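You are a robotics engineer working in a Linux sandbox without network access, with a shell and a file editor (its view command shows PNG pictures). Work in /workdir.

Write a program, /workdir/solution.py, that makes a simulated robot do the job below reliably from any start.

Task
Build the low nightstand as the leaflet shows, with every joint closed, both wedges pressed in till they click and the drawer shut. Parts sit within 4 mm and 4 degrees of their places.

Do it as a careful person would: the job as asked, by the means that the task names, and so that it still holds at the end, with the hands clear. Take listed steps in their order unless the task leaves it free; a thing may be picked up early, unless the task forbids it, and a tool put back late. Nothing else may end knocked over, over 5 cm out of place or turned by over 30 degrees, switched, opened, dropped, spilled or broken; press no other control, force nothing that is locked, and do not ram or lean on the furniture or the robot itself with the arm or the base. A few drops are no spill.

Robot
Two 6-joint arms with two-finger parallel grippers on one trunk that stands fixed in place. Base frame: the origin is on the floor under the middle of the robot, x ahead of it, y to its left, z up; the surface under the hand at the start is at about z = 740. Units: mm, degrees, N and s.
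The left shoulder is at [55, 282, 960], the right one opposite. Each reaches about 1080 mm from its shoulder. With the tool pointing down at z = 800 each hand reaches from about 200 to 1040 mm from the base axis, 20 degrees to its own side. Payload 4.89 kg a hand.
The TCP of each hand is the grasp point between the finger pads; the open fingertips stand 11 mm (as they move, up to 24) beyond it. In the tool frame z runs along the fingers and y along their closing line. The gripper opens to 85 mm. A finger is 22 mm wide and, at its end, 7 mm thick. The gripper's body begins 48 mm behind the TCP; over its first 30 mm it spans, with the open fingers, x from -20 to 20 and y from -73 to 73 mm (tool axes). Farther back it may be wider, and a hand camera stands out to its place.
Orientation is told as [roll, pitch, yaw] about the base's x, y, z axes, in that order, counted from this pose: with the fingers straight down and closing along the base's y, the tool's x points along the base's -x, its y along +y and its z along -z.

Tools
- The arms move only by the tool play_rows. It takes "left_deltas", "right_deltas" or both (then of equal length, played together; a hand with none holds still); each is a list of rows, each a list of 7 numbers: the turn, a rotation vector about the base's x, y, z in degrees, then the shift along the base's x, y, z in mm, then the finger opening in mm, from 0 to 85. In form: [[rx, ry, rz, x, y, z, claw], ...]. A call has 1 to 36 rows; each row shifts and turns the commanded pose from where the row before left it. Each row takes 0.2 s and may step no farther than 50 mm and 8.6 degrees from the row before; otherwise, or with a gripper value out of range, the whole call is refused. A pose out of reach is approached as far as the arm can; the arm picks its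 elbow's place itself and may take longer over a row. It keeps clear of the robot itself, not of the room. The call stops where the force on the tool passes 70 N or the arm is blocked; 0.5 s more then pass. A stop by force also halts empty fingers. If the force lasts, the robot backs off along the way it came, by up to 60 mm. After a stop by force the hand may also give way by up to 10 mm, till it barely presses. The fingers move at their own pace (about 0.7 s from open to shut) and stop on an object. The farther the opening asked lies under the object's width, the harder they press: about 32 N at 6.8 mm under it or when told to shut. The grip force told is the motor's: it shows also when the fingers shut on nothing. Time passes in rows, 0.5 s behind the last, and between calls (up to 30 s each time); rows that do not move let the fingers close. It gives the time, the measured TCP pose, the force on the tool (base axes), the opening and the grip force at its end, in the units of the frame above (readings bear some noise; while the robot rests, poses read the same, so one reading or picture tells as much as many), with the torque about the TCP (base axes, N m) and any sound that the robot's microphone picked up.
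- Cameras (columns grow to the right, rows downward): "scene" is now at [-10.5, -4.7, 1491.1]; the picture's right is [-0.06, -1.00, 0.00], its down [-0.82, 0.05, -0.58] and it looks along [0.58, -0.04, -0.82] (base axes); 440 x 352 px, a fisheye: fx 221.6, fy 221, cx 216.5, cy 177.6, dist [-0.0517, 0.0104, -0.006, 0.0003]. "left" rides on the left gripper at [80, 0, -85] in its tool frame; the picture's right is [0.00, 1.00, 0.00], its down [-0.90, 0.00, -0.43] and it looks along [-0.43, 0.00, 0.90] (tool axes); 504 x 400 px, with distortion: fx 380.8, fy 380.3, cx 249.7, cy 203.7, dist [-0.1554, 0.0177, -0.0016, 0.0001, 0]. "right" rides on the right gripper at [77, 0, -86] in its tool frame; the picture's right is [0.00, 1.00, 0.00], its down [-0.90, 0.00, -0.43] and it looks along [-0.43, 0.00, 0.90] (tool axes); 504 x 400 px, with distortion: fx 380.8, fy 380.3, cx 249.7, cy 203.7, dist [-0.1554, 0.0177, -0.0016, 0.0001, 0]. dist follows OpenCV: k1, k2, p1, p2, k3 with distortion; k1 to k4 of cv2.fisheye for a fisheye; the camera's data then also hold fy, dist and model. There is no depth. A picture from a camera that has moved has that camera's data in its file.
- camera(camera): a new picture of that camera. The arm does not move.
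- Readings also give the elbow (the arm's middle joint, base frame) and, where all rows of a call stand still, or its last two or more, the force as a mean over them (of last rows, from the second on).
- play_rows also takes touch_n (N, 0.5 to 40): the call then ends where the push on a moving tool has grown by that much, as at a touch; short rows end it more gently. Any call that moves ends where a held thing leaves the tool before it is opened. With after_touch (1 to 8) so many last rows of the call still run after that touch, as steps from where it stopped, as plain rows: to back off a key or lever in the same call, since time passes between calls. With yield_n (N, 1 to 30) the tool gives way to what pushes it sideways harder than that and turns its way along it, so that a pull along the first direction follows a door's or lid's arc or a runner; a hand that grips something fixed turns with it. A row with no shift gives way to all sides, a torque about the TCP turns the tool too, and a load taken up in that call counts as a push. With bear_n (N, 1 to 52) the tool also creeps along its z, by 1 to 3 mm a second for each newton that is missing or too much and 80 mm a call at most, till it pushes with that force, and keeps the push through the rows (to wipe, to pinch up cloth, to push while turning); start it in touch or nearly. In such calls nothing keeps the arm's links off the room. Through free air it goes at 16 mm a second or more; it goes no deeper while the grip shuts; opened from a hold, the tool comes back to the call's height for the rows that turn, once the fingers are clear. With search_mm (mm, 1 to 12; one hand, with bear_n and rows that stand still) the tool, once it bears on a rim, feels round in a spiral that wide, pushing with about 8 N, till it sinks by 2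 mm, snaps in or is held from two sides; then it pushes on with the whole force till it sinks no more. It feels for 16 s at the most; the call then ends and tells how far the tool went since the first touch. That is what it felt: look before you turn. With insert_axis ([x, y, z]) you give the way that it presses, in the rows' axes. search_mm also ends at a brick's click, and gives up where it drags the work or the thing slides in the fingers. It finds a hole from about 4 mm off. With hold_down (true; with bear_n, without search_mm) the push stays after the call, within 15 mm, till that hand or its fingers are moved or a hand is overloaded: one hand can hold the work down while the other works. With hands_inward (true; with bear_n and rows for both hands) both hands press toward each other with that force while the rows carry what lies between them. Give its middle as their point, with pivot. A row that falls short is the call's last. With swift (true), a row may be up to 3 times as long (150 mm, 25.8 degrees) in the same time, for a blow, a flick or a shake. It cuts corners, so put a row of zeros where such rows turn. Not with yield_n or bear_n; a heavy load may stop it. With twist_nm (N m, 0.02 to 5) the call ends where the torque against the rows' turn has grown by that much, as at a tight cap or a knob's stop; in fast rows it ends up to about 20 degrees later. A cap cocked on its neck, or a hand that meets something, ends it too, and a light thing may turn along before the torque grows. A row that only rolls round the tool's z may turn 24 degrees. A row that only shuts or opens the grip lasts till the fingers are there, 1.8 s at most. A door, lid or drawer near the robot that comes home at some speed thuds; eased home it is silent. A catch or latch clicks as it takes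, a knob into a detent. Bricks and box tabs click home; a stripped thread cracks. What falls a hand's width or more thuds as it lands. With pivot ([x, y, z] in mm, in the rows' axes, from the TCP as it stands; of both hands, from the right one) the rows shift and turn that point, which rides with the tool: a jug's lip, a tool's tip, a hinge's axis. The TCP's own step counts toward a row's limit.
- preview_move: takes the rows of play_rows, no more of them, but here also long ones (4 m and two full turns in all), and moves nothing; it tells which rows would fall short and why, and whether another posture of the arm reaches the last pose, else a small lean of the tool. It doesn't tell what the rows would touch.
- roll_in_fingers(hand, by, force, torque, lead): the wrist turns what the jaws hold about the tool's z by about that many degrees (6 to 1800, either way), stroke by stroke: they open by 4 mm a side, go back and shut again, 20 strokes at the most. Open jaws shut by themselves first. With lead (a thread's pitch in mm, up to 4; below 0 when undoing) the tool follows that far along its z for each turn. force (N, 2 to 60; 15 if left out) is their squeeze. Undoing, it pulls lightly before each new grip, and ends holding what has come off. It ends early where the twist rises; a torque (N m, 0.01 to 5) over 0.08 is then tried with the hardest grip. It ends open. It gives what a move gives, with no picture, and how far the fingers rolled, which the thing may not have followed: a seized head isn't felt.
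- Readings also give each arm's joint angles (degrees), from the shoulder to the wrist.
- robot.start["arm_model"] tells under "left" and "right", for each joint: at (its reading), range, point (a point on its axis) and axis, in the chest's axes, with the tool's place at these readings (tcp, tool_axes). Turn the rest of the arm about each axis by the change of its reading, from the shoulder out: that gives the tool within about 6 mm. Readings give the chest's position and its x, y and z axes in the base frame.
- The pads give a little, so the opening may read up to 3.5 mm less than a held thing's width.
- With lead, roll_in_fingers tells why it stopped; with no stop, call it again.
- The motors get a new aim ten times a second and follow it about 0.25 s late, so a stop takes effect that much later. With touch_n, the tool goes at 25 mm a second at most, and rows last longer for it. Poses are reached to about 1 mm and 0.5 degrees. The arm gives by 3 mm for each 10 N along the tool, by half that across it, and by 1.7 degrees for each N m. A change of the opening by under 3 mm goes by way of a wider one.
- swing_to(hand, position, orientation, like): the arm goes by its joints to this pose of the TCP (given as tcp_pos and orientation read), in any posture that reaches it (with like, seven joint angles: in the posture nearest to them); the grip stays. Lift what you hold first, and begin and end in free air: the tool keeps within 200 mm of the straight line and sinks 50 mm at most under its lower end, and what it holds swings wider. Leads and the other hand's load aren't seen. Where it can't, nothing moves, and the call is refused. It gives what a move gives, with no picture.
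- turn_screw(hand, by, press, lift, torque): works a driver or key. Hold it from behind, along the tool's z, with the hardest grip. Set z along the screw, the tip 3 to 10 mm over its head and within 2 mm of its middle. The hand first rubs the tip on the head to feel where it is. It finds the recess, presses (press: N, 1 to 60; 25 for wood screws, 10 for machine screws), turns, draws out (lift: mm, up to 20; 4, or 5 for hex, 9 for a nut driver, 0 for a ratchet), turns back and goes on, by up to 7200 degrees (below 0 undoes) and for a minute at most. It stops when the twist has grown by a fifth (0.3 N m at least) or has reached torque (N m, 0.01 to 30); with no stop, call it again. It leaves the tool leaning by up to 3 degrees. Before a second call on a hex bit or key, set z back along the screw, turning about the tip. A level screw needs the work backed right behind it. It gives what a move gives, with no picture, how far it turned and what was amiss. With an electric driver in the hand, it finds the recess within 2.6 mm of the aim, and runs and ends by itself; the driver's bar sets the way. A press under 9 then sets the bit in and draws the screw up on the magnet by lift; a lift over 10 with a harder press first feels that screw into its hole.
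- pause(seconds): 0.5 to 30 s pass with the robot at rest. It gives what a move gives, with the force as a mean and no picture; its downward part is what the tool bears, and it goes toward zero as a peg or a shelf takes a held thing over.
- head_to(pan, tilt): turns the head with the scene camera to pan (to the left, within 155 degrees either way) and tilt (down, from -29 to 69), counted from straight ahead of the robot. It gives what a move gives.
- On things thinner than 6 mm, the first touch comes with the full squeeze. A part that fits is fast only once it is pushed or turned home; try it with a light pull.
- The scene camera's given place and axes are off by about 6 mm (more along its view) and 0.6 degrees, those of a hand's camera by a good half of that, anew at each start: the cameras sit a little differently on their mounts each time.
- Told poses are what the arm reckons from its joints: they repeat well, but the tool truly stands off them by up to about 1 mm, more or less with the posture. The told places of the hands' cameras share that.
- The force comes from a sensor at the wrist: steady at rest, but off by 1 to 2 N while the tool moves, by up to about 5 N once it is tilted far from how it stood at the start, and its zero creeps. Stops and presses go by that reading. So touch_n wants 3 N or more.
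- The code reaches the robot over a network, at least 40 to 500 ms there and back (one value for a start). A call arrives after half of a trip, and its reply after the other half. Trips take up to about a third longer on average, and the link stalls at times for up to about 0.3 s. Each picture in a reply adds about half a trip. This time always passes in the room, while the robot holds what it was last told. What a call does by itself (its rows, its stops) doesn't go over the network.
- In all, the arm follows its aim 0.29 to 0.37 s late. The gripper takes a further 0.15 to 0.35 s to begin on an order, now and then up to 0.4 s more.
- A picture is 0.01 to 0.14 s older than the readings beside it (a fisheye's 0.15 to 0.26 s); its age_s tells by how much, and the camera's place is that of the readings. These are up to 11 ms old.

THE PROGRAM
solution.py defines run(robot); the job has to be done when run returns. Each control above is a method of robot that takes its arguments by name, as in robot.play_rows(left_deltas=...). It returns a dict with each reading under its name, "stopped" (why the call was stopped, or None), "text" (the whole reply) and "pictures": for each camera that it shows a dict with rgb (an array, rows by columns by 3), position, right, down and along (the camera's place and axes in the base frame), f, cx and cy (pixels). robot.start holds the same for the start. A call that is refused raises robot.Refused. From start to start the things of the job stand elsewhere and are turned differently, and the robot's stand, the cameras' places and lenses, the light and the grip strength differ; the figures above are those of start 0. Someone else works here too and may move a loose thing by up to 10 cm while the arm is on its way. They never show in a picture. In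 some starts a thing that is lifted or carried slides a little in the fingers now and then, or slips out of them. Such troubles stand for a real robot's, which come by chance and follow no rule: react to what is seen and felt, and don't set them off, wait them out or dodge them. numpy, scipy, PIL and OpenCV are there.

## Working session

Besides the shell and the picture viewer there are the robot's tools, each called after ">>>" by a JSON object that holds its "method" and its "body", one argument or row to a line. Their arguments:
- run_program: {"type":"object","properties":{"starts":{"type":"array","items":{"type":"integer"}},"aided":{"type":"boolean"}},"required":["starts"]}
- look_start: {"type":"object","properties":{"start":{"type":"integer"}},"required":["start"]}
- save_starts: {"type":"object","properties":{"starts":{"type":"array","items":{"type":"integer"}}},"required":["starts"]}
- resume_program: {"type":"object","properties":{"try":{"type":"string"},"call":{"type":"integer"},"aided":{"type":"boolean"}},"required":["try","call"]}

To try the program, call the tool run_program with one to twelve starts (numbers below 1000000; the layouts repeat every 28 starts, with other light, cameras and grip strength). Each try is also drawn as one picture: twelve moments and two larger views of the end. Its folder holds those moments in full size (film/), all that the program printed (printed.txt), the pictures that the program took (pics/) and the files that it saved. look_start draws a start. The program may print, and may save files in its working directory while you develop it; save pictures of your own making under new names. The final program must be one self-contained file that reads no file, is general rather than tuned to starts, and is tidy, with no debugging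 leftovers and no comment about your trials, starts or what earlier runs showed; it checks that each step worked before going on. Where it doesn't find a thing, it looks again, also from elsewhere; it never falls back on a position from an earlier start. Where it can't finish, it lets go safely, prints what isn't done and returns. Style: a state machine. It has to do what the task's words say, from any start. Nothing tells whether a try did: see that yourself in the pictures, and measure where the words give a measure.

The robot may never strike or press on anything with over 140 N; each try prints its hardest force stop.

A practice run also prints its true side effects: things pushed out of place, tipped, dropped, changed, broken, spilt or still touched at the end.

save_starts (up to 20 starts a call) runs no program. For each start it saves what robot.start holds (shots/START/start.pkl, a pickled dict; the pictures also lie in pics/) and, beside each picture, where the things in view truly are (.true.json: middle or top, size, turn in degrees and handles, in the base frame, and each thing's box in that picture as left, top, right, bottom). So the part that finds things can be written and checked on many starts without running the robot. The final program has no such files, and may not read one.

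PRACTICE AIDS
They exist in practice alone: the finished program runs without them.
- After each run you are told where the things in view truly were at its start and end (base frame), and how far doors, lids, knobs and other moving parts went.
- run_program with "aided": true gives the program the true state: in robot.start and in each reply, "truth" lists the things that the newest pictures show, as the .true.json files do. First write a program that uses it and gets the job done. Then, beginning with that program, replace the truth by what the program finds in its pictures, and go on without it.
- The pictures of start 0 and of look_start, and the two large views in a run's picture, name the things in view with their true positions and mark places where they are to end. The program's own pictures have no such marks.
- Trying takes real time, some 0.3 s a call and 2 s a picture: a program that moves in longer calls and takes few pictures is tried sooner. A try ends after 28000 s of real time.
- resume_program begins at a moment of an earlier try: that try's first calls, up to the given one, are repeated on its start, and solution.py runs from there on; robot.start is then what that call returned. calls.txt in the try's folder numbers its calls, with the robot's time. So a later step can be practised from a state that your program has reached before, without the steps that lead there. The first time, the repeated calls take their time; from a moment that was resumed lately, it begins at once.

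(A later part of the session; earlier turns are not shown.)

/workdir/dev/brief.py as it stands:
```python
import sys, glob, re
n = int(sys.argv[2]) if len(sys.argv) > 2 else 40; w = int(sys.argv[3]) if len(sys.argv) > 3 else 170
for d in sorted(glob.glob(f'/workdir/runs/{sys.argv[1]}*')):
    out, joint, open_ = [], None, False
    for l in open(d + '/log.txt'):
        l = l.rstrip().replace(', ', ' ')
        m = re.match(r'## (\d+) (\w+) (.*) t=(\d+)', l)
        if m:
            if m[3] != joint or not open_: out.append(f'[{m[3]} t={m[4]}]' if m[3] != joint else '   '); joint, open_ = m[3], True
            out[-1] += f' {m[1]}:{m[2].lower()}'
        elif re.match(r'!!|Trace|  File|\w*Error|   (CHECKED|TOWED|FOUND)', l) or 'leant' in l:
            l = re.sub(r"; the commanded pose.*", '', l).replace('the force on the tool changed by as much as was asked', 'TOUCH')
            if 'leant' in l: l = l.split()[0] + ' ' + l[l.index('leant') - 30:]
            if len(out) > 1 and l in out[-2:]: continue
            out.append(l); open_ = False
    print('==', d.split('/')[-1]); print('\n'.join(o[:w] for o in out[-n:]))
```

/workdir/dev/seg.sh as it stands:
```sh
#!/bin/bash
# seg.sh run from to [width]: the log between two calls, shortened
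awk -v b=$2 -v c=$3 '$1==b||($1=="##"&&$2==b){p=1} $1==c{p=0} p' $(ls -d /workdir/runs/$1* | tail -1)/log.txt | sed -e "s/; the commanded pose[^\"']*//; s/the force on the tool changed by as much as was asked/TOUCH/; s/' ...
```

```bash
cd /workdir && cat src/c_vision.py
```

```text
# ---------------------------------------------------------------------------
# Seeing: the edges of known shapes are fitted to the pictures
# ---------------------------------------------------------------------------
WAYS = 8   # the directions of edges that are told apart


def edge_strengths(tones):
    """For each of the directions, how strongly each pixel shows an edge that runs so."""
    gx, gy = cv2.Sobel(tones, -1, 1, 0) / 8, cv2.Sobel(tones, -1, 0, 1) / 8
    xx, xy, yy = (gx * gx).sum(2), (gx * gy).sum(2), (gy * gy).sum(2)
    angles = np.arange(WAYS, dtype=np.float32)[:, None, None] * np.float32(2 * np.pi / WAYS)
    mean, swing = (xx + yy) / 2 + 1e-8, (xx - yy) / 2 * np.cos(angles) + xy * np.sin(angles)
    return np.maximum(np.sqrt(np.abs(mean - swing)) - np.sqrt(np.abs(mean + swing)), 0)


def way_of(directions):
    return np.round(np.arctan2(directions[:, 1], directions[:, 0]) / np.pi * WAYS).astype(int) % WAYS


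class View:
    """A picture, the lens that took it and where that stood."""

    def __init__(self, picture, hand=None):
        axes = np.column_stack([picture["right"], picture["down"], picture["along"]])
        self.told = frame(Rotation.from_matrix(axes).as_matrix(), picture["position"])
        self.hand, self.own_error = hand, np.zeros(6)
        self.spread = ONLOOKER_SPREAD if hand and hand.other.load else VIEW_SPREAD
        self.pose = self.told @ small_move(hand.mount_error) if hand else self.told
        self.focal = np.array([picture["f"], picture.get("fy", picture["f"])])
        self.centre = np.array([picture["cx"], picture["cy"]])
        self.dist = np.array(picture["dist"], float)
        self.fisheye = picture.get("model") == "fisheye"
        self.rgb = np.asarray(picture["rgb"])
        self.size = np.array(self.rgb.shape[1::-1])
        logs = np.log(cv2.GaussianBlur(self.rgb.astype(np.float32), (0, 0), 0.6) + 40)
        self.tones = np.dstack([logs.mean(2), 1.2 * (logs[..., 0] - logs[..., 2]),
                                1.2 * (logs[..., 1] - logs.mean(2))]).astype(np.float32)
        self.screens, self.maps = [], {}

    def from_pose(self, pose):
        """The same lens standing elsewhere."""
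        view = copy.copy(self)
        view.pose = pose
        return view

    def correct(self, own_error):
        self.own_error = own_error.copy()
        self.pose = self.told @ small_move(self.hand.mount_error) @ small_move(own_error)

    def settled(self):
        """The view with its place taken as nearly certain."""
        view = copy.copy(self)
        view.told = self.pose @ inv(small_move(self.hand.mount_error))
        view.own_error, view.spread = np.zeros(6), VIEW_SPREAD / 2
        return view

    def project(self, points):
        """Pixels of points in the base frame, and which of them fall in the picture."""
        q = (points - self.pose[:3, 3]) @ self.pose[:3, :3]
        depth = np.maximum(q[..., 2], 1e-3)
        x, y = q[..., 0] / depth, q[..., 1] / depth
        r2 = x * x + y * y
        if self.fisheye:
            r = np.sqrt(r2) + 1e-9
            angle = np.arctan(r)
            scale = angle * np.polyval([*self.dist[::-1], 1], angle * angle) / r
            flat, fair = np.stack([x * scale, y * scale], -1), r2 < 6
        else:
            k1, k2, p1, p2, k3 = self.dist
            fair, r2 = r2 < 1.3, np.minimum(r2, 1.3)
            scale = 1 + r2 * (k1 + r2 * (k2 + r2 * k3))
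            flat = np.stack([x * scale + 2 * p1 * x * y + p2 * (r2 + 2 * x * x),
                             y * scale + 2 * p2 * x * y + p1 * (r2 + 2 * y * y)], -1)
        pixels = flat * self.focal + self.centre
        return pixels, fair & (q[..., 2] > 20) & (pixels > 3).all(-1) & (pixels < self.size - 4).all(-1)

    def sees(self, points, things):
        """Which points are in the picture and not behind a hand or one of the (shape, pose) things."""
        seen = self.project(points)[1]
        for shape, pose in itertools.chain(things, self.screens):
            if seen.any():
                back = inv(pose)
                seen[seen] = ~shape.hides(place(back, self.pose[:3, 3]), place(back, points[seen]))
        return seen

    def across(self, points, directions):
        """Pixels of edge points, the edges' normals in the picture, and which edges show their length."""
        pixels = self.project(points)[0]
        along = self.project(points + directions)[0] - pixels
        length = norm(along, axis=-1) + 1e-9
        head_on = length * norm(points - self.pose[:3, 3], axis=-1) / self.focal[0] < 0.3
        return pixels, np.stack([-along[..., 1], along[..., 0]], -1) / length[..., None], ~head_on

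    def edge_maps(self, blur):
        """For each direction a picture of how well an edge that runs so shows within so many pixels."""
        if blur not in self.maps:
            self.maps[blur] = np.array([cv2.blur(cv2.dilate((255 * edges / (edges + 0.02)).astype(np.uint8),
                                                            np.ones((blur, blur))), (blur, blur))
                                        for edges in edge_strengths(self.tones)])
        return self.maps[blur]

    def find_edges(self, pixels, normals, span):
        """The offset along each normal to the likeliest edge within the span, and its strength."""
        steps = np.arange(-span - 1.5, span + 1.6, 0.5)
        sideways = np.stack([normals[:, 1], -normals[:, 0]], -1)
        grid = (pixels[:, None, None] + steps[None, :, None, None] * normals[:, None, None]
                + np.array([-2.0, -1, 0, 1, 2])[None, None, :, None] * sideways[:, None, None])
        grid = grid.reshape(len(pixels), -1, 2).astype(np.float32)
        profile = cv2.remap(self.tones, grid[..., 0], grid[..., 1], cv2.INTER_CUBIC,
                            borderMode=cv2.BORDER_REPLICATE).reshape(len(pixels), len(steps), 5, 3).mean(2)
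        slope = norm(profile[:, 4:] - profile[:, :-4], axis=2) / 2
        before, here, after = slope[:, :-2], slope[:, 1:-1], slope[:, 2:]
        offsets = steps[3:-3]
        score = ((here >= before) & (here > after)) * here / (here + 0.05) * np.exp(-(offsets / span) ** 2)
        rows, best = np.arange(len(pixels)), score.argmax(1)
        before, here, after = before[rows, best], here[rows, best], after[rows, best]
        fine = 0.25 * (before - after) / np.minimum(before - 2 * here + after, -1e-9)
        return offsets[best] + np.clip(fine, -0.25, 0.25), here * (score[rows, best] > 0)


class Outline:
    """The edge points of a thing that a view should show, with their pixels, the edges' normals there,
    and how far each edge moves along its normal for a shift of the point (px/mm)."""

    def __init__(self, view, thing, things):
        pose, shape = thing.pose, thing.shape
        scale = max(shape.distance(place(inv(pose), view.pose[None, :3, 3]))[0], 110) / view.focal[0]
        local, directions, numbers = shape.edge_points(6 * scale, 2 * scale)
        points = place(pose, local)
        pixels, normals, lengthwise = view.across(points, directions @ pose[:3, :3].T)
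        keep = view.sees(points, [(t.shape, t.pose) for t in {thing, *things}]) & lengthwise
        self.points, self.pixels, self.normals = points[keep], pixels[keep], normals[keep]
        self.slopes = np.stack([((view.project(self.points + 0.1 * axis)[0] - self.pixels) * self.normals).sum(1)
                                for axis in np.eye(3)], 1) * 10
        self.bluntness = BLUNTNESS * norm(self.slopes, axis=1)
        self.shared = (numbers[keep, None] == np.unique(numbers[keep])) * self.bluntness[:, None]

    def weigh(self, slopes, weights):
        """The slopes, transposed and weighted for least squares; the points of one edge share an error."""
        weights = weights / EDGE_NOISE ** 2
        weighted = slopes.T * weights
        return weighted - weighted @ self.shared / (weights @ self.shared ** 2 + 1) @ (self.shared.T * weights)

    def slopes_in(self, pivot):
        """How far the edges move for a small move of the thing, given in the pivot's frame."""
        turning = np.cross(self.points - pivot[:3, 3], self.slopes) * np.radians(1)
        return np.hstack([self.slopes @ pivot[:3, :3], turning @ pivot[:3, :3]])


class EdgeMatch(Outline):
    """An outline with, for each point, the offset to the edge found near it (px) and a weight."""

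    def __init__(self, view, thing, things, span):
        super().__init__(view, thing, things)
        self.offsets = self.weights = np.zeros(0)
        if len(self.points):
            span = max(span, 2 * np.median(self.bluntness))
            self.offsets, strength = view.find_edges(self.pixels, self.normals, span)
            self.weights = (np.clip((strength - 0.008) / 0.04, 0, 1)
                            * np.clip(1 - (self.offsets / max(1.2 * span, 1.5)) ** 2, 0, 1) ** 2)


def whole(thing, things):
    """A thing and what it carries."""
    return [thing] + [other for other in things if other.carrier is thing]


def support(views, members, things):
    """How many edge points of the members the views should show, and the share that they do show."""
    matches = [EdgeMatch(view, member, things, 1.5) for view in views for member in members]
    count = sum(len(match.weights) for match in matches)
    return count, sum(match.weights.sum() for match in matches) / max(count, 1)


RESTING = (30, 30, 0.05, 0.01, 0.01, 15)   # how far a thing on a level surface may be from its guess,
SETTLED = (3, 3, 0.05, 0.01, 0.01, 1.5)    # one that has been seen there before,
SEATED = (1.5, 1.5, 1, 0.6, 0.6, 1)        # one in its joint,
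ASKEW = (3, 3, 3, 2, 2, 2)                 # one that leans on something,
HELD = (4, 1, 4, 0.5, 5, 0.5)              # one between the pads, in the tool's axes,
UNSURE = (40, 1, 40, 0.5, 10, 0.5)         # and one that may have been moved just before they shut
MOUNT_SPREAD = np.array([5, 5, 5, 0.6, 0.6, 0.6])
VIEW_SPREAD = np.array([0.8, 0.8, 0.8, 0.08, 0.08, 0.08])
ONLOOKER_SPREAD = np.array([2.2, 2.2, 2.2, 0.15, 0.15, 0.15])   # of a view, as against the other hand, which is at work
EDGE_NOISE, FEW_POINTS = 1.5, 12
BLUNTNESS = 0.4   # mm by which an eased edge may seem to lie beside its place
SHOWN, FAIRLY_SHOWN, WELL_SHOWN = 0.55, 0.68, 0.75   # shares of its edges that show if a thing is where it should be


def pivot_of(thing):
    """The frame that a thing's leeway is given in."""
    if isinstance(thing.carrier, Hand):
        return thing.carrier.pose @ shift(z=10)
    return frame(thing.carrier and thing.carrier.pose[:3, :3], thing.middle)


def knowledge(view, spreads, things):
    """What a view tells about small moves of the things, whatever its own error: an information matrix."""
    normal = np.zeros((6 * len(spreads) + 6,) * 2)
    for i, thing in enumerate(spreads):
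        outline = Outline(view, thing, things)
        slopes = np.zeros((len(outline.points), len(normal)))
        slopes[:, 6 * i:6 * i + 6], slopes[:, -6:] = outline.slopes_in(pivot_of(thing)), outline.slopes_in(view.pose)
        normal += outline.weigh(slopes, np.full(len(slopes), 0.5)) @ slopes
    return normal[:-6, :-6] - normal[:-6, -6:] @ np.linalg.solve(normal[-6:, -6:] + np.diag(view.spread ** -2), normal[-6:, :-6])


class Question:
    """Where points of the first of some things are, as against the nearest of the others if there are any.
    The rows of scales weigh the directions: each is a direction over the error that it tolerates."""

    def __init__(self, spreads, things, points, scales=np.eye(3)):
        self.spreads, self.things, self.points = spreads, things, np.asarray(points)
        self.known = np.diag(np.concatenate(list(spreads.values())) ** -2.0)
        asked, *others = spreads
        moves = np.zeros((len(points), 3, len(spreads), 6))
        for move, point in zip(moves, self.points):
            nearest = sorted(others, key=lambda other: norm(other.middle - point))[:1]
            for thing, sign in zip([asked, *nearest], (1, -1)):
                axes, lever = pivot_of(thing)[:3, :3], point - pivot_of(thing)[:3, 3]
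                move[:, list(spreads).index(thing)] = sign * np.hstack([axes, np.radians(np.cross(axes.T, lever).T)])
        self.moves = (scales @ moves.reshape(len(points), 3, -1)).reshape(-1, len(self.known))

    def add(self, view):
        self.known = self.known + knowledge(view, self.spreads, self.things)

    def doubt(self, view=None):
        """The uncertainty that is left, or would be with a further view, as a share of what is tolerated."""
        known = self.known + (knowledge(view, self.spreads, self.things) if view else 0)
        return float(np.sqrt(np.sum(self.moves @ inv(known) * self.moves) / len(self.points)))


def fit(views, spreads, things, spans=(4, 3, 2, 1.5, 1.5), calibrate=False):
    """Moves things until their edges lie on those in the views. spreads gives for each of them the
    leeway (mm and degrees) in the axes of its carrier, or else of the room. What a thing carries
    moves with it. With calibrate, the errors of the cameras' mounts are found as well."""
    pivots = {thing: pivot_of(thing) for thing in spreads}
    rests = {thing: inv(pivots[thing]) @ thing.pose for thing in spreads}
    errors = {thing: np.zeros(6) for thing in spreads}
    leeway = dict(spreads)
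    for view in views:
        errors[view], leeway[view] = view.own_error.copy(), view.spread
        if calibrate:
            errors[view.hand], leeway[view.hand] = view.hand.mount_error.copy(), MOUNT_SPREAD
    columns = {key: np.arange(6) + 6 * i for i, key in enumerate(errors)}
    prior = np.concatenate([1.0 / np.square(leeway[key]) for key in errors])
    for span in spans:
        normal, pull = np.diag(prior), -prior * np.concatenate(list(errors.values()))
        for view, thing in itertools.product(views, spreads):
            for member in [t for t in whole(thing, things) if t is thing or t not in spreads]:
                match = EdgeMatch(view, member, things, span)
                by_camera = -match.slopes_in(view.pose)
                keys = [thing, view] + [view.hand] * calibrate
                slopes = np.hstack([match.slopes_in(pivots[thing]), by_camera] + [by_camera] * calibrate)
                weighted, at = match.weigh(slopes, match.weights), np.concatenate([columns[k] for k in keys])
                normal[np.ix_(at, at)] += weighted @ slopes
                pull[at] += weighted @ match.offsets
        step = np.linalg.solve(normal, pull)
        for key in errors:
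            errors[key] += step[columns[key]]
        for thing in spreads:
            thing.pose = pivots[thing] @ small_move(errors[thing]) @ rests[thing]
        for view in views:
            if calibrate:
                view.hand.mount_error = errors[view.hand].copy()
            view.correct(errors[view])


def likely_poses(views, thing, reach, things):
    """The few poses within the reach (in the axes of the thing's pivot) that lay its outline best on edges."""
    pivot, random, outlines = pivot_of(thing), np.random.default_rng(0), [Outline(view, thing, things) for view in views]
    slopes = np.vstack([outline.slopes_in(pivot) for outline in outlines])
    if len(slopes) < FEW_POINTS:
        return []
    some, reach = slice(None, None, len(slopes) // 150 + 1), np.maximum(reach, 0.01)
    moves = random.uniform(-1, 1, (4000, 2, 3)) * random.uniform(0, 1, (4000, 2, 3))
    moves = (moves @ thing.pose[:3, :3].T @ pivot[:3, :3]).reshape(-1, 6) * reach
    for blur, kept in ((9, 40), (5, 25), (3, 3)):
        shifts, scores = pivot @ small_move(moves) @ inv(pivot), -0.03 * norm(moves / reach, axis=1)
        for view, outline in zip(views, outlines):
            pixels, inside = view.project(outline.points[some] @ shifts[:, :3, :3].swapaxes(1, 2) + shifts[:, None, :3, 3])
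            columns, rows = np.moveaxis(np.where(inside[..., None], pixels + 0.5, 0).astype(int), -1, 0)
            shown = view.edge_maps(blur)[way_of(outline.normals[some, ::-1] * (1, -1)), rows, columns] / 255
            scores += ((shown - 0.35) * inside).sum(1) / len(slopes[some])
        order = np.argsort(-scores)[:900]
        if thing.carrier is None:
            order = order[~intrudes(thing, things, shifts[order] @ thing.pose, 1 + blur)]
        metric = np.linalg.cholesky(slopes.T @ slopes / len(slopes) / blur ** 2 + np.diag((reach / 8) ** -2))
        best = []
        while len(order) and len(best) < kept:
            best.append(order[0])
            order = order[norm((moves[order] - moves[order[0]]) @ metric, axis=1) > 8 / blur]
        if not best:
            return []
        moves = np.vstack([moves[best], *(moves[best] + random.normal(0, 0.6, (40, len(best), 6)) @ inv(metric))])
    return list(shifts[best] @ thing.pose)


def intrudes(thing, things, poses=None, depth=3):
    """For each of the poses, or else for its own, whether a thing would reach so far into another."""
    others = [Solids.of(other.shape, other.pose) for other in things if thing not in (other, other.carrier)]
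    poses = thing.pose[None] if poses is None else poses
    if not others:
        return np.zeros(len(poses), bool)
    return Solids.of(thing.shape, poses).clearance(Solids.joined(others), 1) < -depth


Fit = collections.namedtuple("Fit", "merit pose errors count share")


def refit(views, thing, spread, things, guesses=(), enough=1.0):
    """Fits a thing from where it should be and, unless that shows a large enough share of its edges, from the
    guessed poses and from likely ones. Keeps the best fit, and gives the count and the share of its edge points."""
    before, held = thing.pose, isinstance(thing.carrier, Hand)
    loose, tried, first_errors = thing.carrier is None and spread[2] < 1, [], [view.own_error for view in views]
    reach = np.array((90, 0, 90, 0, 25, 0) if held else (110, 110, 0, 0, 0, 25) if loose else 3 * np.array(spread))

    def restore(pose, errors):
        thing.pose = pose
        for view, error in zip(views, errors):
            view.correct(error)

    def fit_from(pose):
        restore(pose, first_errors)
        tried.append(thing.corners)
        fit(views, {thing: spread}, things, (6, 4, 3, 2, 1.5))
        tried.append(thing.corners)
        count, share = support(views, whole(thing, things), things)
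        return Fit(count * (share - 0.5) - thing.strayed(before) / 25, thing.pose, [view.own_error for view in views], count, share)

    best, start = fit_from(before), before
    for _ in range(3 * (best.share < enough)):
        restore(start, first_errors)
        for pose in [*guesses, *likely_poses(views, thing, reach, things)]:
            if all(np.abs(place(pose, thing.shape.corners) - corners).max() > 2 for corners in tried):
                rival = fit_from(pose)
                if rival.merit > best.merit + 0.04 * abs(best.merit) + 1 and not (loose and intrudes(thing, things)):
                    best = rival
        restore(best.pose, best.errors)
        if thing.strayed(start) < 8:
            break
        start = best.pose
    return best.count, best.share


class Plan:
    """What the views show of a level patch of the room, as seen from straight above."""
    CELL = 2.0

    def __init__(self, views, middle, reach, known):
        self.cells = int(reach / self.CELL)
        steps = np.arange(-self.cells, self.cells + 1) * self.CELL
        self.ground = np.stack(np.meshgrid(middle[0] + steps, middle[1] + steps), -1)
        self.views = [(view, self._open_pixels(view, known), self._woodiness(view)) for view in views]
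        self.levels = {}

    @staticmethod
    def _open_pixels(view, known):
        mask = np.ones(view.rgb.shape[:2], np.float32)
        for shape, pose in [(t.shape, t.pose) for t in known] + view.screens:
            for box in shape.boxes:
                corners = place(pose, list(itertools.product(*box)))
                ahead = (corners - view.pose[:3, 3]) @ view.pose[:3, 2] > 15
                if ahead.sum() > 2 and view.project(corners)[1].any():
                    hull = cv2.convexHull(view.project(corners[ahead])[0].clip(-2000, 2000).astype(np.int32))
                    cv2.fillConvexPoly(mask, hull, 0.0)
        return cv2.erode(mask, np.ones((3, 3)))

    @staticmethod
    def _woodiness(view):
        warmth = cv2.GaussianBlur(view.tones[..., 1], (0, 0), 1.0)
        return np.clip((warmth - np.percentile(warmth, 25) - 0.08) / 0.15, 0, 1)

    def level(self, z):
        """Evidence, in the plane at this height, for an edge of each direction, and lastly for wood."""
        z = round(z)
        if z not in self.levels:
            total, weight = np.zeros((WAYS + 1, *self.ground.shape[:2]), np.float32), 0.0
            for view, open_pixels, wood in self.views:
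                pixels, inside = view.project(np.dstack([self.ground, np.full(self.ground.shape[:2], z)]))
                pixels = pixels.astype(np.float32)
                tones, valid, wood = [cv2.remap(image, pixels, None, cv2.INTER_LINEAR)
                                      for image in (view.tones, open_pixels, wood)]
                valid = cv2.erode(valid * inside, np.ones((3, 3)))
                for way, edges in enumerate(edge_strengths(tones)):
                    total[way] += cv2.GaussianBlur(edges / (edges + 0.04), (0, 0), 0.8) * valid
                total[-1] += wood * valid
                weight = weight + valid
            total[:-1] = (total[:-1] + 0.03) / (weight + 0.3)
            total[-1] = (total[-1] + 0.15) / (weight + 0.3)
            self.levels[z] = total
        return self.levels[z]

    def candidates(self, shape, rotation, surface, yaws, count):
        """The likeliest poses of a shape that rests on the surface so turned, and by one of the yaws."""
        lying = frame(rotation, -rotation @ shape.middle)
        lying[2, 3] += surface - place(lying, shape.corners)[:, 2].min()
        size = norm(shape.high - shape.low)
        points, directions, _ = shape.edge_points(size / 22)
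        above = place(inv(lying), [0, 0, 1e5])
        shown = ~shape.hides(above, points + 0.8 * lying[2, :3]) & (np.abs(directions @ lying[2, :3]) < 0.5)
        points, directions = place(lying, points[shown]), directions[shown] @ rotation.T
        tops = place(lying, shape.boxes.mean(2)[:, None] + np.diff(shape.boxes)[:, None, :, 0] * np.array(
            [0.5 * lying[2, :3] + (1 - np.abs(lying[2, :3])) * f for f in np.linspace(-0.4, 0.4, 5)])).reshape(-1, 3)
        margin = int(size / 2 / self.CELL) + 1
        width = 2 * (self.cells - margin) + 1
        found = []
        for yaw in yaws:
            turned = turn(Z * yaw)
            score = np.zeros((width, width), np.float32)
            for group, layers, worth in ((points, way_of(directions @ turned.T), 1.0), (tops, [-1] * len(tops), 0.25)):
                for (x, y, z), layer in zip(group @ turned.T, layers):
                    i, j = margin + round(y / self.CELL), margin + round(x / self.CELL)
                    score += self.level(z)[layer, i:i + width, j:j + width] * (worth / len(group))
            for _ in range(2):
                i, j = np.unravel_index(score.argmax(), score.shape)
                found.append((score[i, j], frame(turned, (*self.ground[i + margin, j + margin], 0)) @ lying))
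                score[max(i - 3, 0):i + 4, max(j - 3, 0):j + 4] = 0
        best = []
        for score, pose in sorted(found, key=lambda entry: -entry[0]):
            if len(best) < count and all(np.abs(place(pose, shape.corners) - place(other, shape.corners)).max() > 14
                                         for _, other in best):
                best.append((score, pose))
        return best
```

```bash
cd /workdir && python dev/brief.py 035_start5 14 150 | head -30; grep -n "JOIN lowest" runs/035_start5/log.txt | head -3
```

```text
== 035_start5
    303:find 303:join
!! TROUBLE 337 JOIN the lowest back board does not go in
    338:find 338:join
!! TROUBLE 372 JOIN the lowest back board does not go in
    372:find 372:join
!! TROUBLE 406 JOIN the lowest back board does not go in
    407:find 407:join
!! TROUBLE 441 JOIN the lowest back board does not go in
    442:find 442:join
!! TROUBLE 476 JOIN the lowest back board does not go in
    477:find 477:join
!! TROUBLE 511 JOIN the lowest back board does not go in
    512:find 512:join
!! TROUBLE 546 JOIN the lowest back board does not go in
362:## 230 JOIN lowest back board t=635
431:## 268 JOIN lowest back board t=740
491:## 303 JOIN lowest back board t=831
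```

```bash
cd /workdir && dev/seg.sh 035_start5 230 281 | grep -v " Lx"; grep -E "TOWED|CHECKED" runs/035_start5/log.txt
```

```text
   FIT back board 2 n=239 share=0.78 moved [ 0.7 -0.7 -4.6 -0.  -0.1  0.2] mine-true [-0.3 0.0 0.7] tilt 90
   STEP JOIN hand 1 w 8.0 cover 1.00 [  1. -37.  46.] [-0.  0. -1.] station None None 1.0s
## 230 JOIN lowest back board
232  Rx28 d=[-55.5 -484.5 120.5] c=0 -> [861.7 -427.6 1132.6] [-0.1 -0.1 2.5] F[0.1 -0.2 -0.7] M[0.02 -0.02 0.0] w=8.0 g=42.6 
   FIT back board 1 n=68 share=0.96 moved [-24.2  -0.5  -0.6  -0.2  -2.3   0. ] mine-true [24.7 0.8 0.3] tilt 0
   FIT back board 2 n=228 share=0.69 moved [ 0.  -0.4  2.1 -0.1 -0.  -0. ] mine-true [0.5 -0.4 -0.2] tilt 0
   FIT back board 4 n=453 share=0.75 moved [ 1.3 -0.5  0.1  0.3  0.2 -0. ] mine-true [-0.9 -0.8 -0.2] tilt 0
   FIT back board 4 n=444 share=0.77 moved [-0.1 -0.1  0.1  0.1  0.  -0. ] mine-true [-0.5 -1.5 0.6] tilt 0
   FIT post 4 n=462 share=0.70 moved [-0.2  0.4 -0.2  0.3 -0.1 -0. ] mine-true [-0.1 -1.8 1.3] tilt 0
   FIT post 4 n=689 share=0.76 moved [ 0.3  0.4 -0.5 -0.1  0.1  0.3] mine-true [1.6 -1.4 0.7] tilt 0
   FIT post 4 n=464 share=0.71 moved [ 1.1  0.1 -0.5 -0.1 -0.3  0.2] mine-true [-0.4 -2.3 1.0] tilt 0
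   ALL back board 4 n=447 share=0.76 moved [-0.  -1.  -0.3  0.8  0.1 -0.1] mine-true [-0.8 -1.7 0.2] tilt 0
   ALL post 4 n=463 share=0.69 moved [-0.6 -2.3 -0.3 -0.2  0.   0. ] mine-true [-0.8 -1.7 1.1] tilt 0
   ALL post 4 n=689 share=0.77 moved [-0.9  1.7 -2.1 -0.5  0.3  1.2] mine-true [1.6 -1.7 -0.2] tilt 0
241 T8} Rx10 d=[1.5 28.4 -5.3] c=0 -> [863.5 -399.0 1127.0] [-36.8 -2.8 1.9] F[-1.8 -2.2 -1.0] M[0.28 -0.24 0.19] w=8.0 g=42.6 
242 T8} Rx15 d=[-1.0 0.1 -39.7] c=0 -> [862.3 -399.2 1087.5] [-37.3 -0.1 2.5] F[-0.6 -2.1 -0.7] M[0.27 -0.09 0.08] w=8.0 g=43.2 
243 T4} Rx9 d=[0.2 0.3 -11.2] c=0 -> [862.1 -399.2 1083.8] [-37.1 -0.1 2.4] F[-0.4 -1.7 1.1] M[0.23 -0.06 0.09] w=8.0 g=42.8 [" 7 : TOUCH's line as far along as the tool got"]
244  Rx6 d=[0.0 -0.0 31.0] c=0 -> [862.2 -399.8 1115.2] [-37.1 -0.2 2.4] F[-1.5 -2.1 -1.4] M[0.22 -0.2 0.14] w=8.0 g=42.7 
245  Rx19 d=[-0.5 -27.8 17.4] c=0 -> [862.1 -427.7 1131.9] [0.3 0.1 2.6] F[-0.2 -1.1 -1.0] M[0.14 -0.06 0.0] w=8.0 g=42.2 
   FIT back board 1 n=68 share=0.98 moved [-0.   0.3  0.1  0.1 -1.8  0.1] mine-true [-0.1 -1.1 -1.5] tilt 0
   FIT back board 3 n=286 share=0.79 moved [ 1.1  0.3 -0.2  0.1  1.7 -0.1] mine-true [-1.1 -0.5 -0.2] tilt 0
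   ALL back board 3 n=285 share=0.79 moved [-0.5  0.  -0.6  0.1 -0.  -0. ] mine-true [-0.6 -0.5 0.5] tilt 0
   ALL post 3 n=357 share=0.81 moved [-0.2 -0.4 -0.7 -0.  -0.   0.2] mine-true [-1.1 -1.5 0.3] tilt 0
   ALL post 3 n=477 share=0.79 moved [ 0.2 -0.1  0.3  0.  -0.1  0.2] mine-true [1.5 -1.9 0.1] tilt 0
252 T8} Rx10 d=[1.2 27.9 -5.1] c=0 -> [863.4 -400.4 1127.1] [-36.8 -2.8 1.9] F[-2.0 -1.8 -1.1] M[0.21 -0.26 0.2] w=8.0 g=42.8 
253 T8} Rx15 d=[-0.5 0.5 -40.2] c=0 -> [862.6 -399.6 1086.6] [-36.6 0.4 2.5] F[-1.5 -2.4 -0.1] M[0.36 -0.2 0.14] w=8.0 g=43.0 
254 T4} Rx9 d=[0.3 -0.2 -10.7] c=0 -> [862.4 -399.3 1083.8] [-36.8 -0.1 2.2] F[-0.6 -2.6 1.6] M[0.34 -0.13 0.16] w=8.0 g=43.0 [" 6 : TOUCH's line as far along as the tool got"]
255  Rx6 d=[0.0 -0.0 30.4] c=0 -> [862.8 -399.6 1113.7] [-36.9 0.3 2.2] F[-1.3 -0.9 -1.3] M[0.09 -0.18 0.13] w=8.0 g=42.9 
256  Rx19 d=[-1.1 -28.0 18.9] c=0 -> [860.7 -427.9 1133.8] [0.1 -0.1 2.4] F[-0.6 -0.6 -1.0] M[0.07 -0.11 0.0] w=8.0 g=42.8 
   FIT back board 1 n=70 share=0.98 moved [-0.  -0.2  0.6 -0.  -1.7  0.1] mine-true [-1.3 -1.2 -1.7] tilt 0
   FIT back board 3 n=288 share=0.75 moved [ 1.   0.1  0.2  0.   1.7 -0.1] mine-true [-2.0 -0.7 0.1] tilt 0
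   ALL back board 3 n=282 share=0.80 moved [-0.6 -0.  -0.6  0.1  0.   0. ] mine-true [-1.4 -0.6 0.7] tilt 0
   ALL post 3 n=353 share=0.82 moved [-0.1 -0.1 -0.4  0.   0.2 -0. ] mine-true [-1.3 -1.4 -0.0] tilt 0
   ALL post 3 n=469 share=0.78 moved [ 0.3 -0.  -0.  -0.   0.  -0.1] mine-true [1.5 -2.2 0.1] tilt 0
263 T8} Rx10 d=[2.9 28.0 -6.5] c=0 -> [863.3 -400.4 1126.8] [-36.7 -3.1 1.8] F[-1.3 -1.3 -1.2] M[0.14 -0.18 0.13] w=8.0 g=42.8 
264 T8} Rx15 d=[-0.2 0.4 -40.0] c=0 -> [863.1 -400.1 1086.4] [-36.8 0.4 2.3] F[-1.9 -1.2 -0.6] M[0.17 -0.24 0.18] w=8.0 g=43.3 
265 T4} Rx9 d=[0.0 0.1 -10.6] c=0 -> [862.7 -399.7 1083.8] [-37.0 0.0 2.4] F[-1.8 -0.5 1.5] M[0.13 -0.2 0.18] w=8.0 g=42.3 [" 6 : TOUCH's line as far along as the tool got"]
266  Rx6 d=[0.0 -0.0 30.4] c=0 -> [863.0 -400.3 1113.7] [-36.7 0.1 2.1] F[-1.3 -2.0 -1.6] M[0.19 -0.17 0.11] w=8.0 g=43.1 
267  Rx19 d=[-1.3 -27.3 18.9] c=0 -> [861.5 -426.8 1133.7] [0.0 -0.2 2.7] F[0.1 -0.8 -0.9] M[0.1 0.0 0.0] w=8.0 g=42.7 
!! TROUBLE 267 JOIN the lowest back board does not go in
268 T25} Rx6 d=[-45.0 0.0 0.0] c=0 -> [816.0 -426.8 1133.4] [0.0 -0.2 2.7] F[-0.7 -0.5 -1.6] M[0.06 -0.14 0.0] w=8.0 g=43.1 
## 268 FIND lowest back board
   STEP JOIN hand 1 w 8.0 cover 1.00 [-2. 39. 47.] [-0.02 -0.   -1.  ] station None None 0.9s
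## 268 JOIN lowest back board
269  Rx7 d=[48.1 0.1 -1.6] c=0 -> [864.4 -426.3 1131.8] [1.2 0.5 1.9] F[-0.8 -1.1 -0.2] M[0.16 -0.16 -0.01] w=8.0 g=42.5 
   FIT back board 1 n=68 share=0.98 moved [-0.  -0.2  0.5 -0.  -1.8  0.1] mine-true [-1.7 -0.5 -1.3] tilt 1
   FIT back board 3 n=284 share=0.82 moved [ 0.1 -0.2  0.1 -0.   1.8 -0.1] mine-true [-0.8 -0.7 -0.2] tilt 1
   ALL back board 3 n=284 share=0.82 moved [-0.2 -0.1 -0.4  0.  -0.  -0. ] mine-true [-0.6 -0.8 0.2] tilt 1
   ALL post 3 n=358 share=0.80 moved [ 0.1 -0.  -0.1  0.  -0.   0.2] mine-true [-1.3 -1.5 -0.1] tilt 0
   ALL post 3 n=480 share=0.80 moved [ 0.1 -0.  -0.2  0.  -0.  -0.1] mine-true [1.5 -2.3 -0.1] tilt 0
276 T8} Rx10 d=[-1.0 26.6 -5.4] c=0 -> [863.6 -400.1 1126.2] [-36.4 -2.7 2.0] F[-1.9 -1.5 -2.0] M[0.12 -0.25 0.19] w=8.0 g=43.1 
277 T8} Rx15 d=[-0.7 0.5 -39.6] c=0 -> [862.9 -399.5 1086.7] [-37.0 0.2 2.1] F[-1.6 -1.8 -0.7] M[0.26 -0.19 0.15] w=8.0 g=42.6 
278 T4} Rx9 d=[0.0 -0.0 -11.1] c=0 -> [862.7 -399.3 1083.7] [-37.1 0.0 2.2] F[-1.9 -1.3 0.6] M[0.15 -0.35 0.19] w=8.0 g=43.3 [" 6 : TOUCH's line as far along as the tool got"]
279  Rx6 d=[0.0 -0.0 30.2] c=0 -> [863.0 -399.6 1113.5] [-37.0 0.2 2.1] F[-1.3 -2.0 -1.0] M[0.25 -0.18 0.12] w=8.0 g=42.5 
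280  Rx20 d=[1.4 -26.7 18.3] c=0 -> [865.1 -425.6 1132.1] [1.3 0.3 2.1] F[-0.9 -1.2 -0.2] M[0.16 -0.16 0.0] w=8.0 g=43.0 
   CHECKED right post RECOVER [[0.3, -0.6, 0.9]] [ 0.4 -0.7  0.9  0.2  0.2 -1.4]
   CHECKED right post CHOOSE [[0.1, -0.3, 0.7]] [ 0.3 -0.5  0.7  0.4  0.3 -1.4]
   TOWED [888.0, -303.3, 740.0] rot [0.0, 0.0, -25.12]
   CHECKED left post CHOOSE [[-0.4, -0.6, 1.2]] [ 0.5  0.7  1.2 -0.2  0.1 -1. ]
   TOWED [822.4, -319.0, 740.0] rot [0.0, 0.0, -87.74]
```

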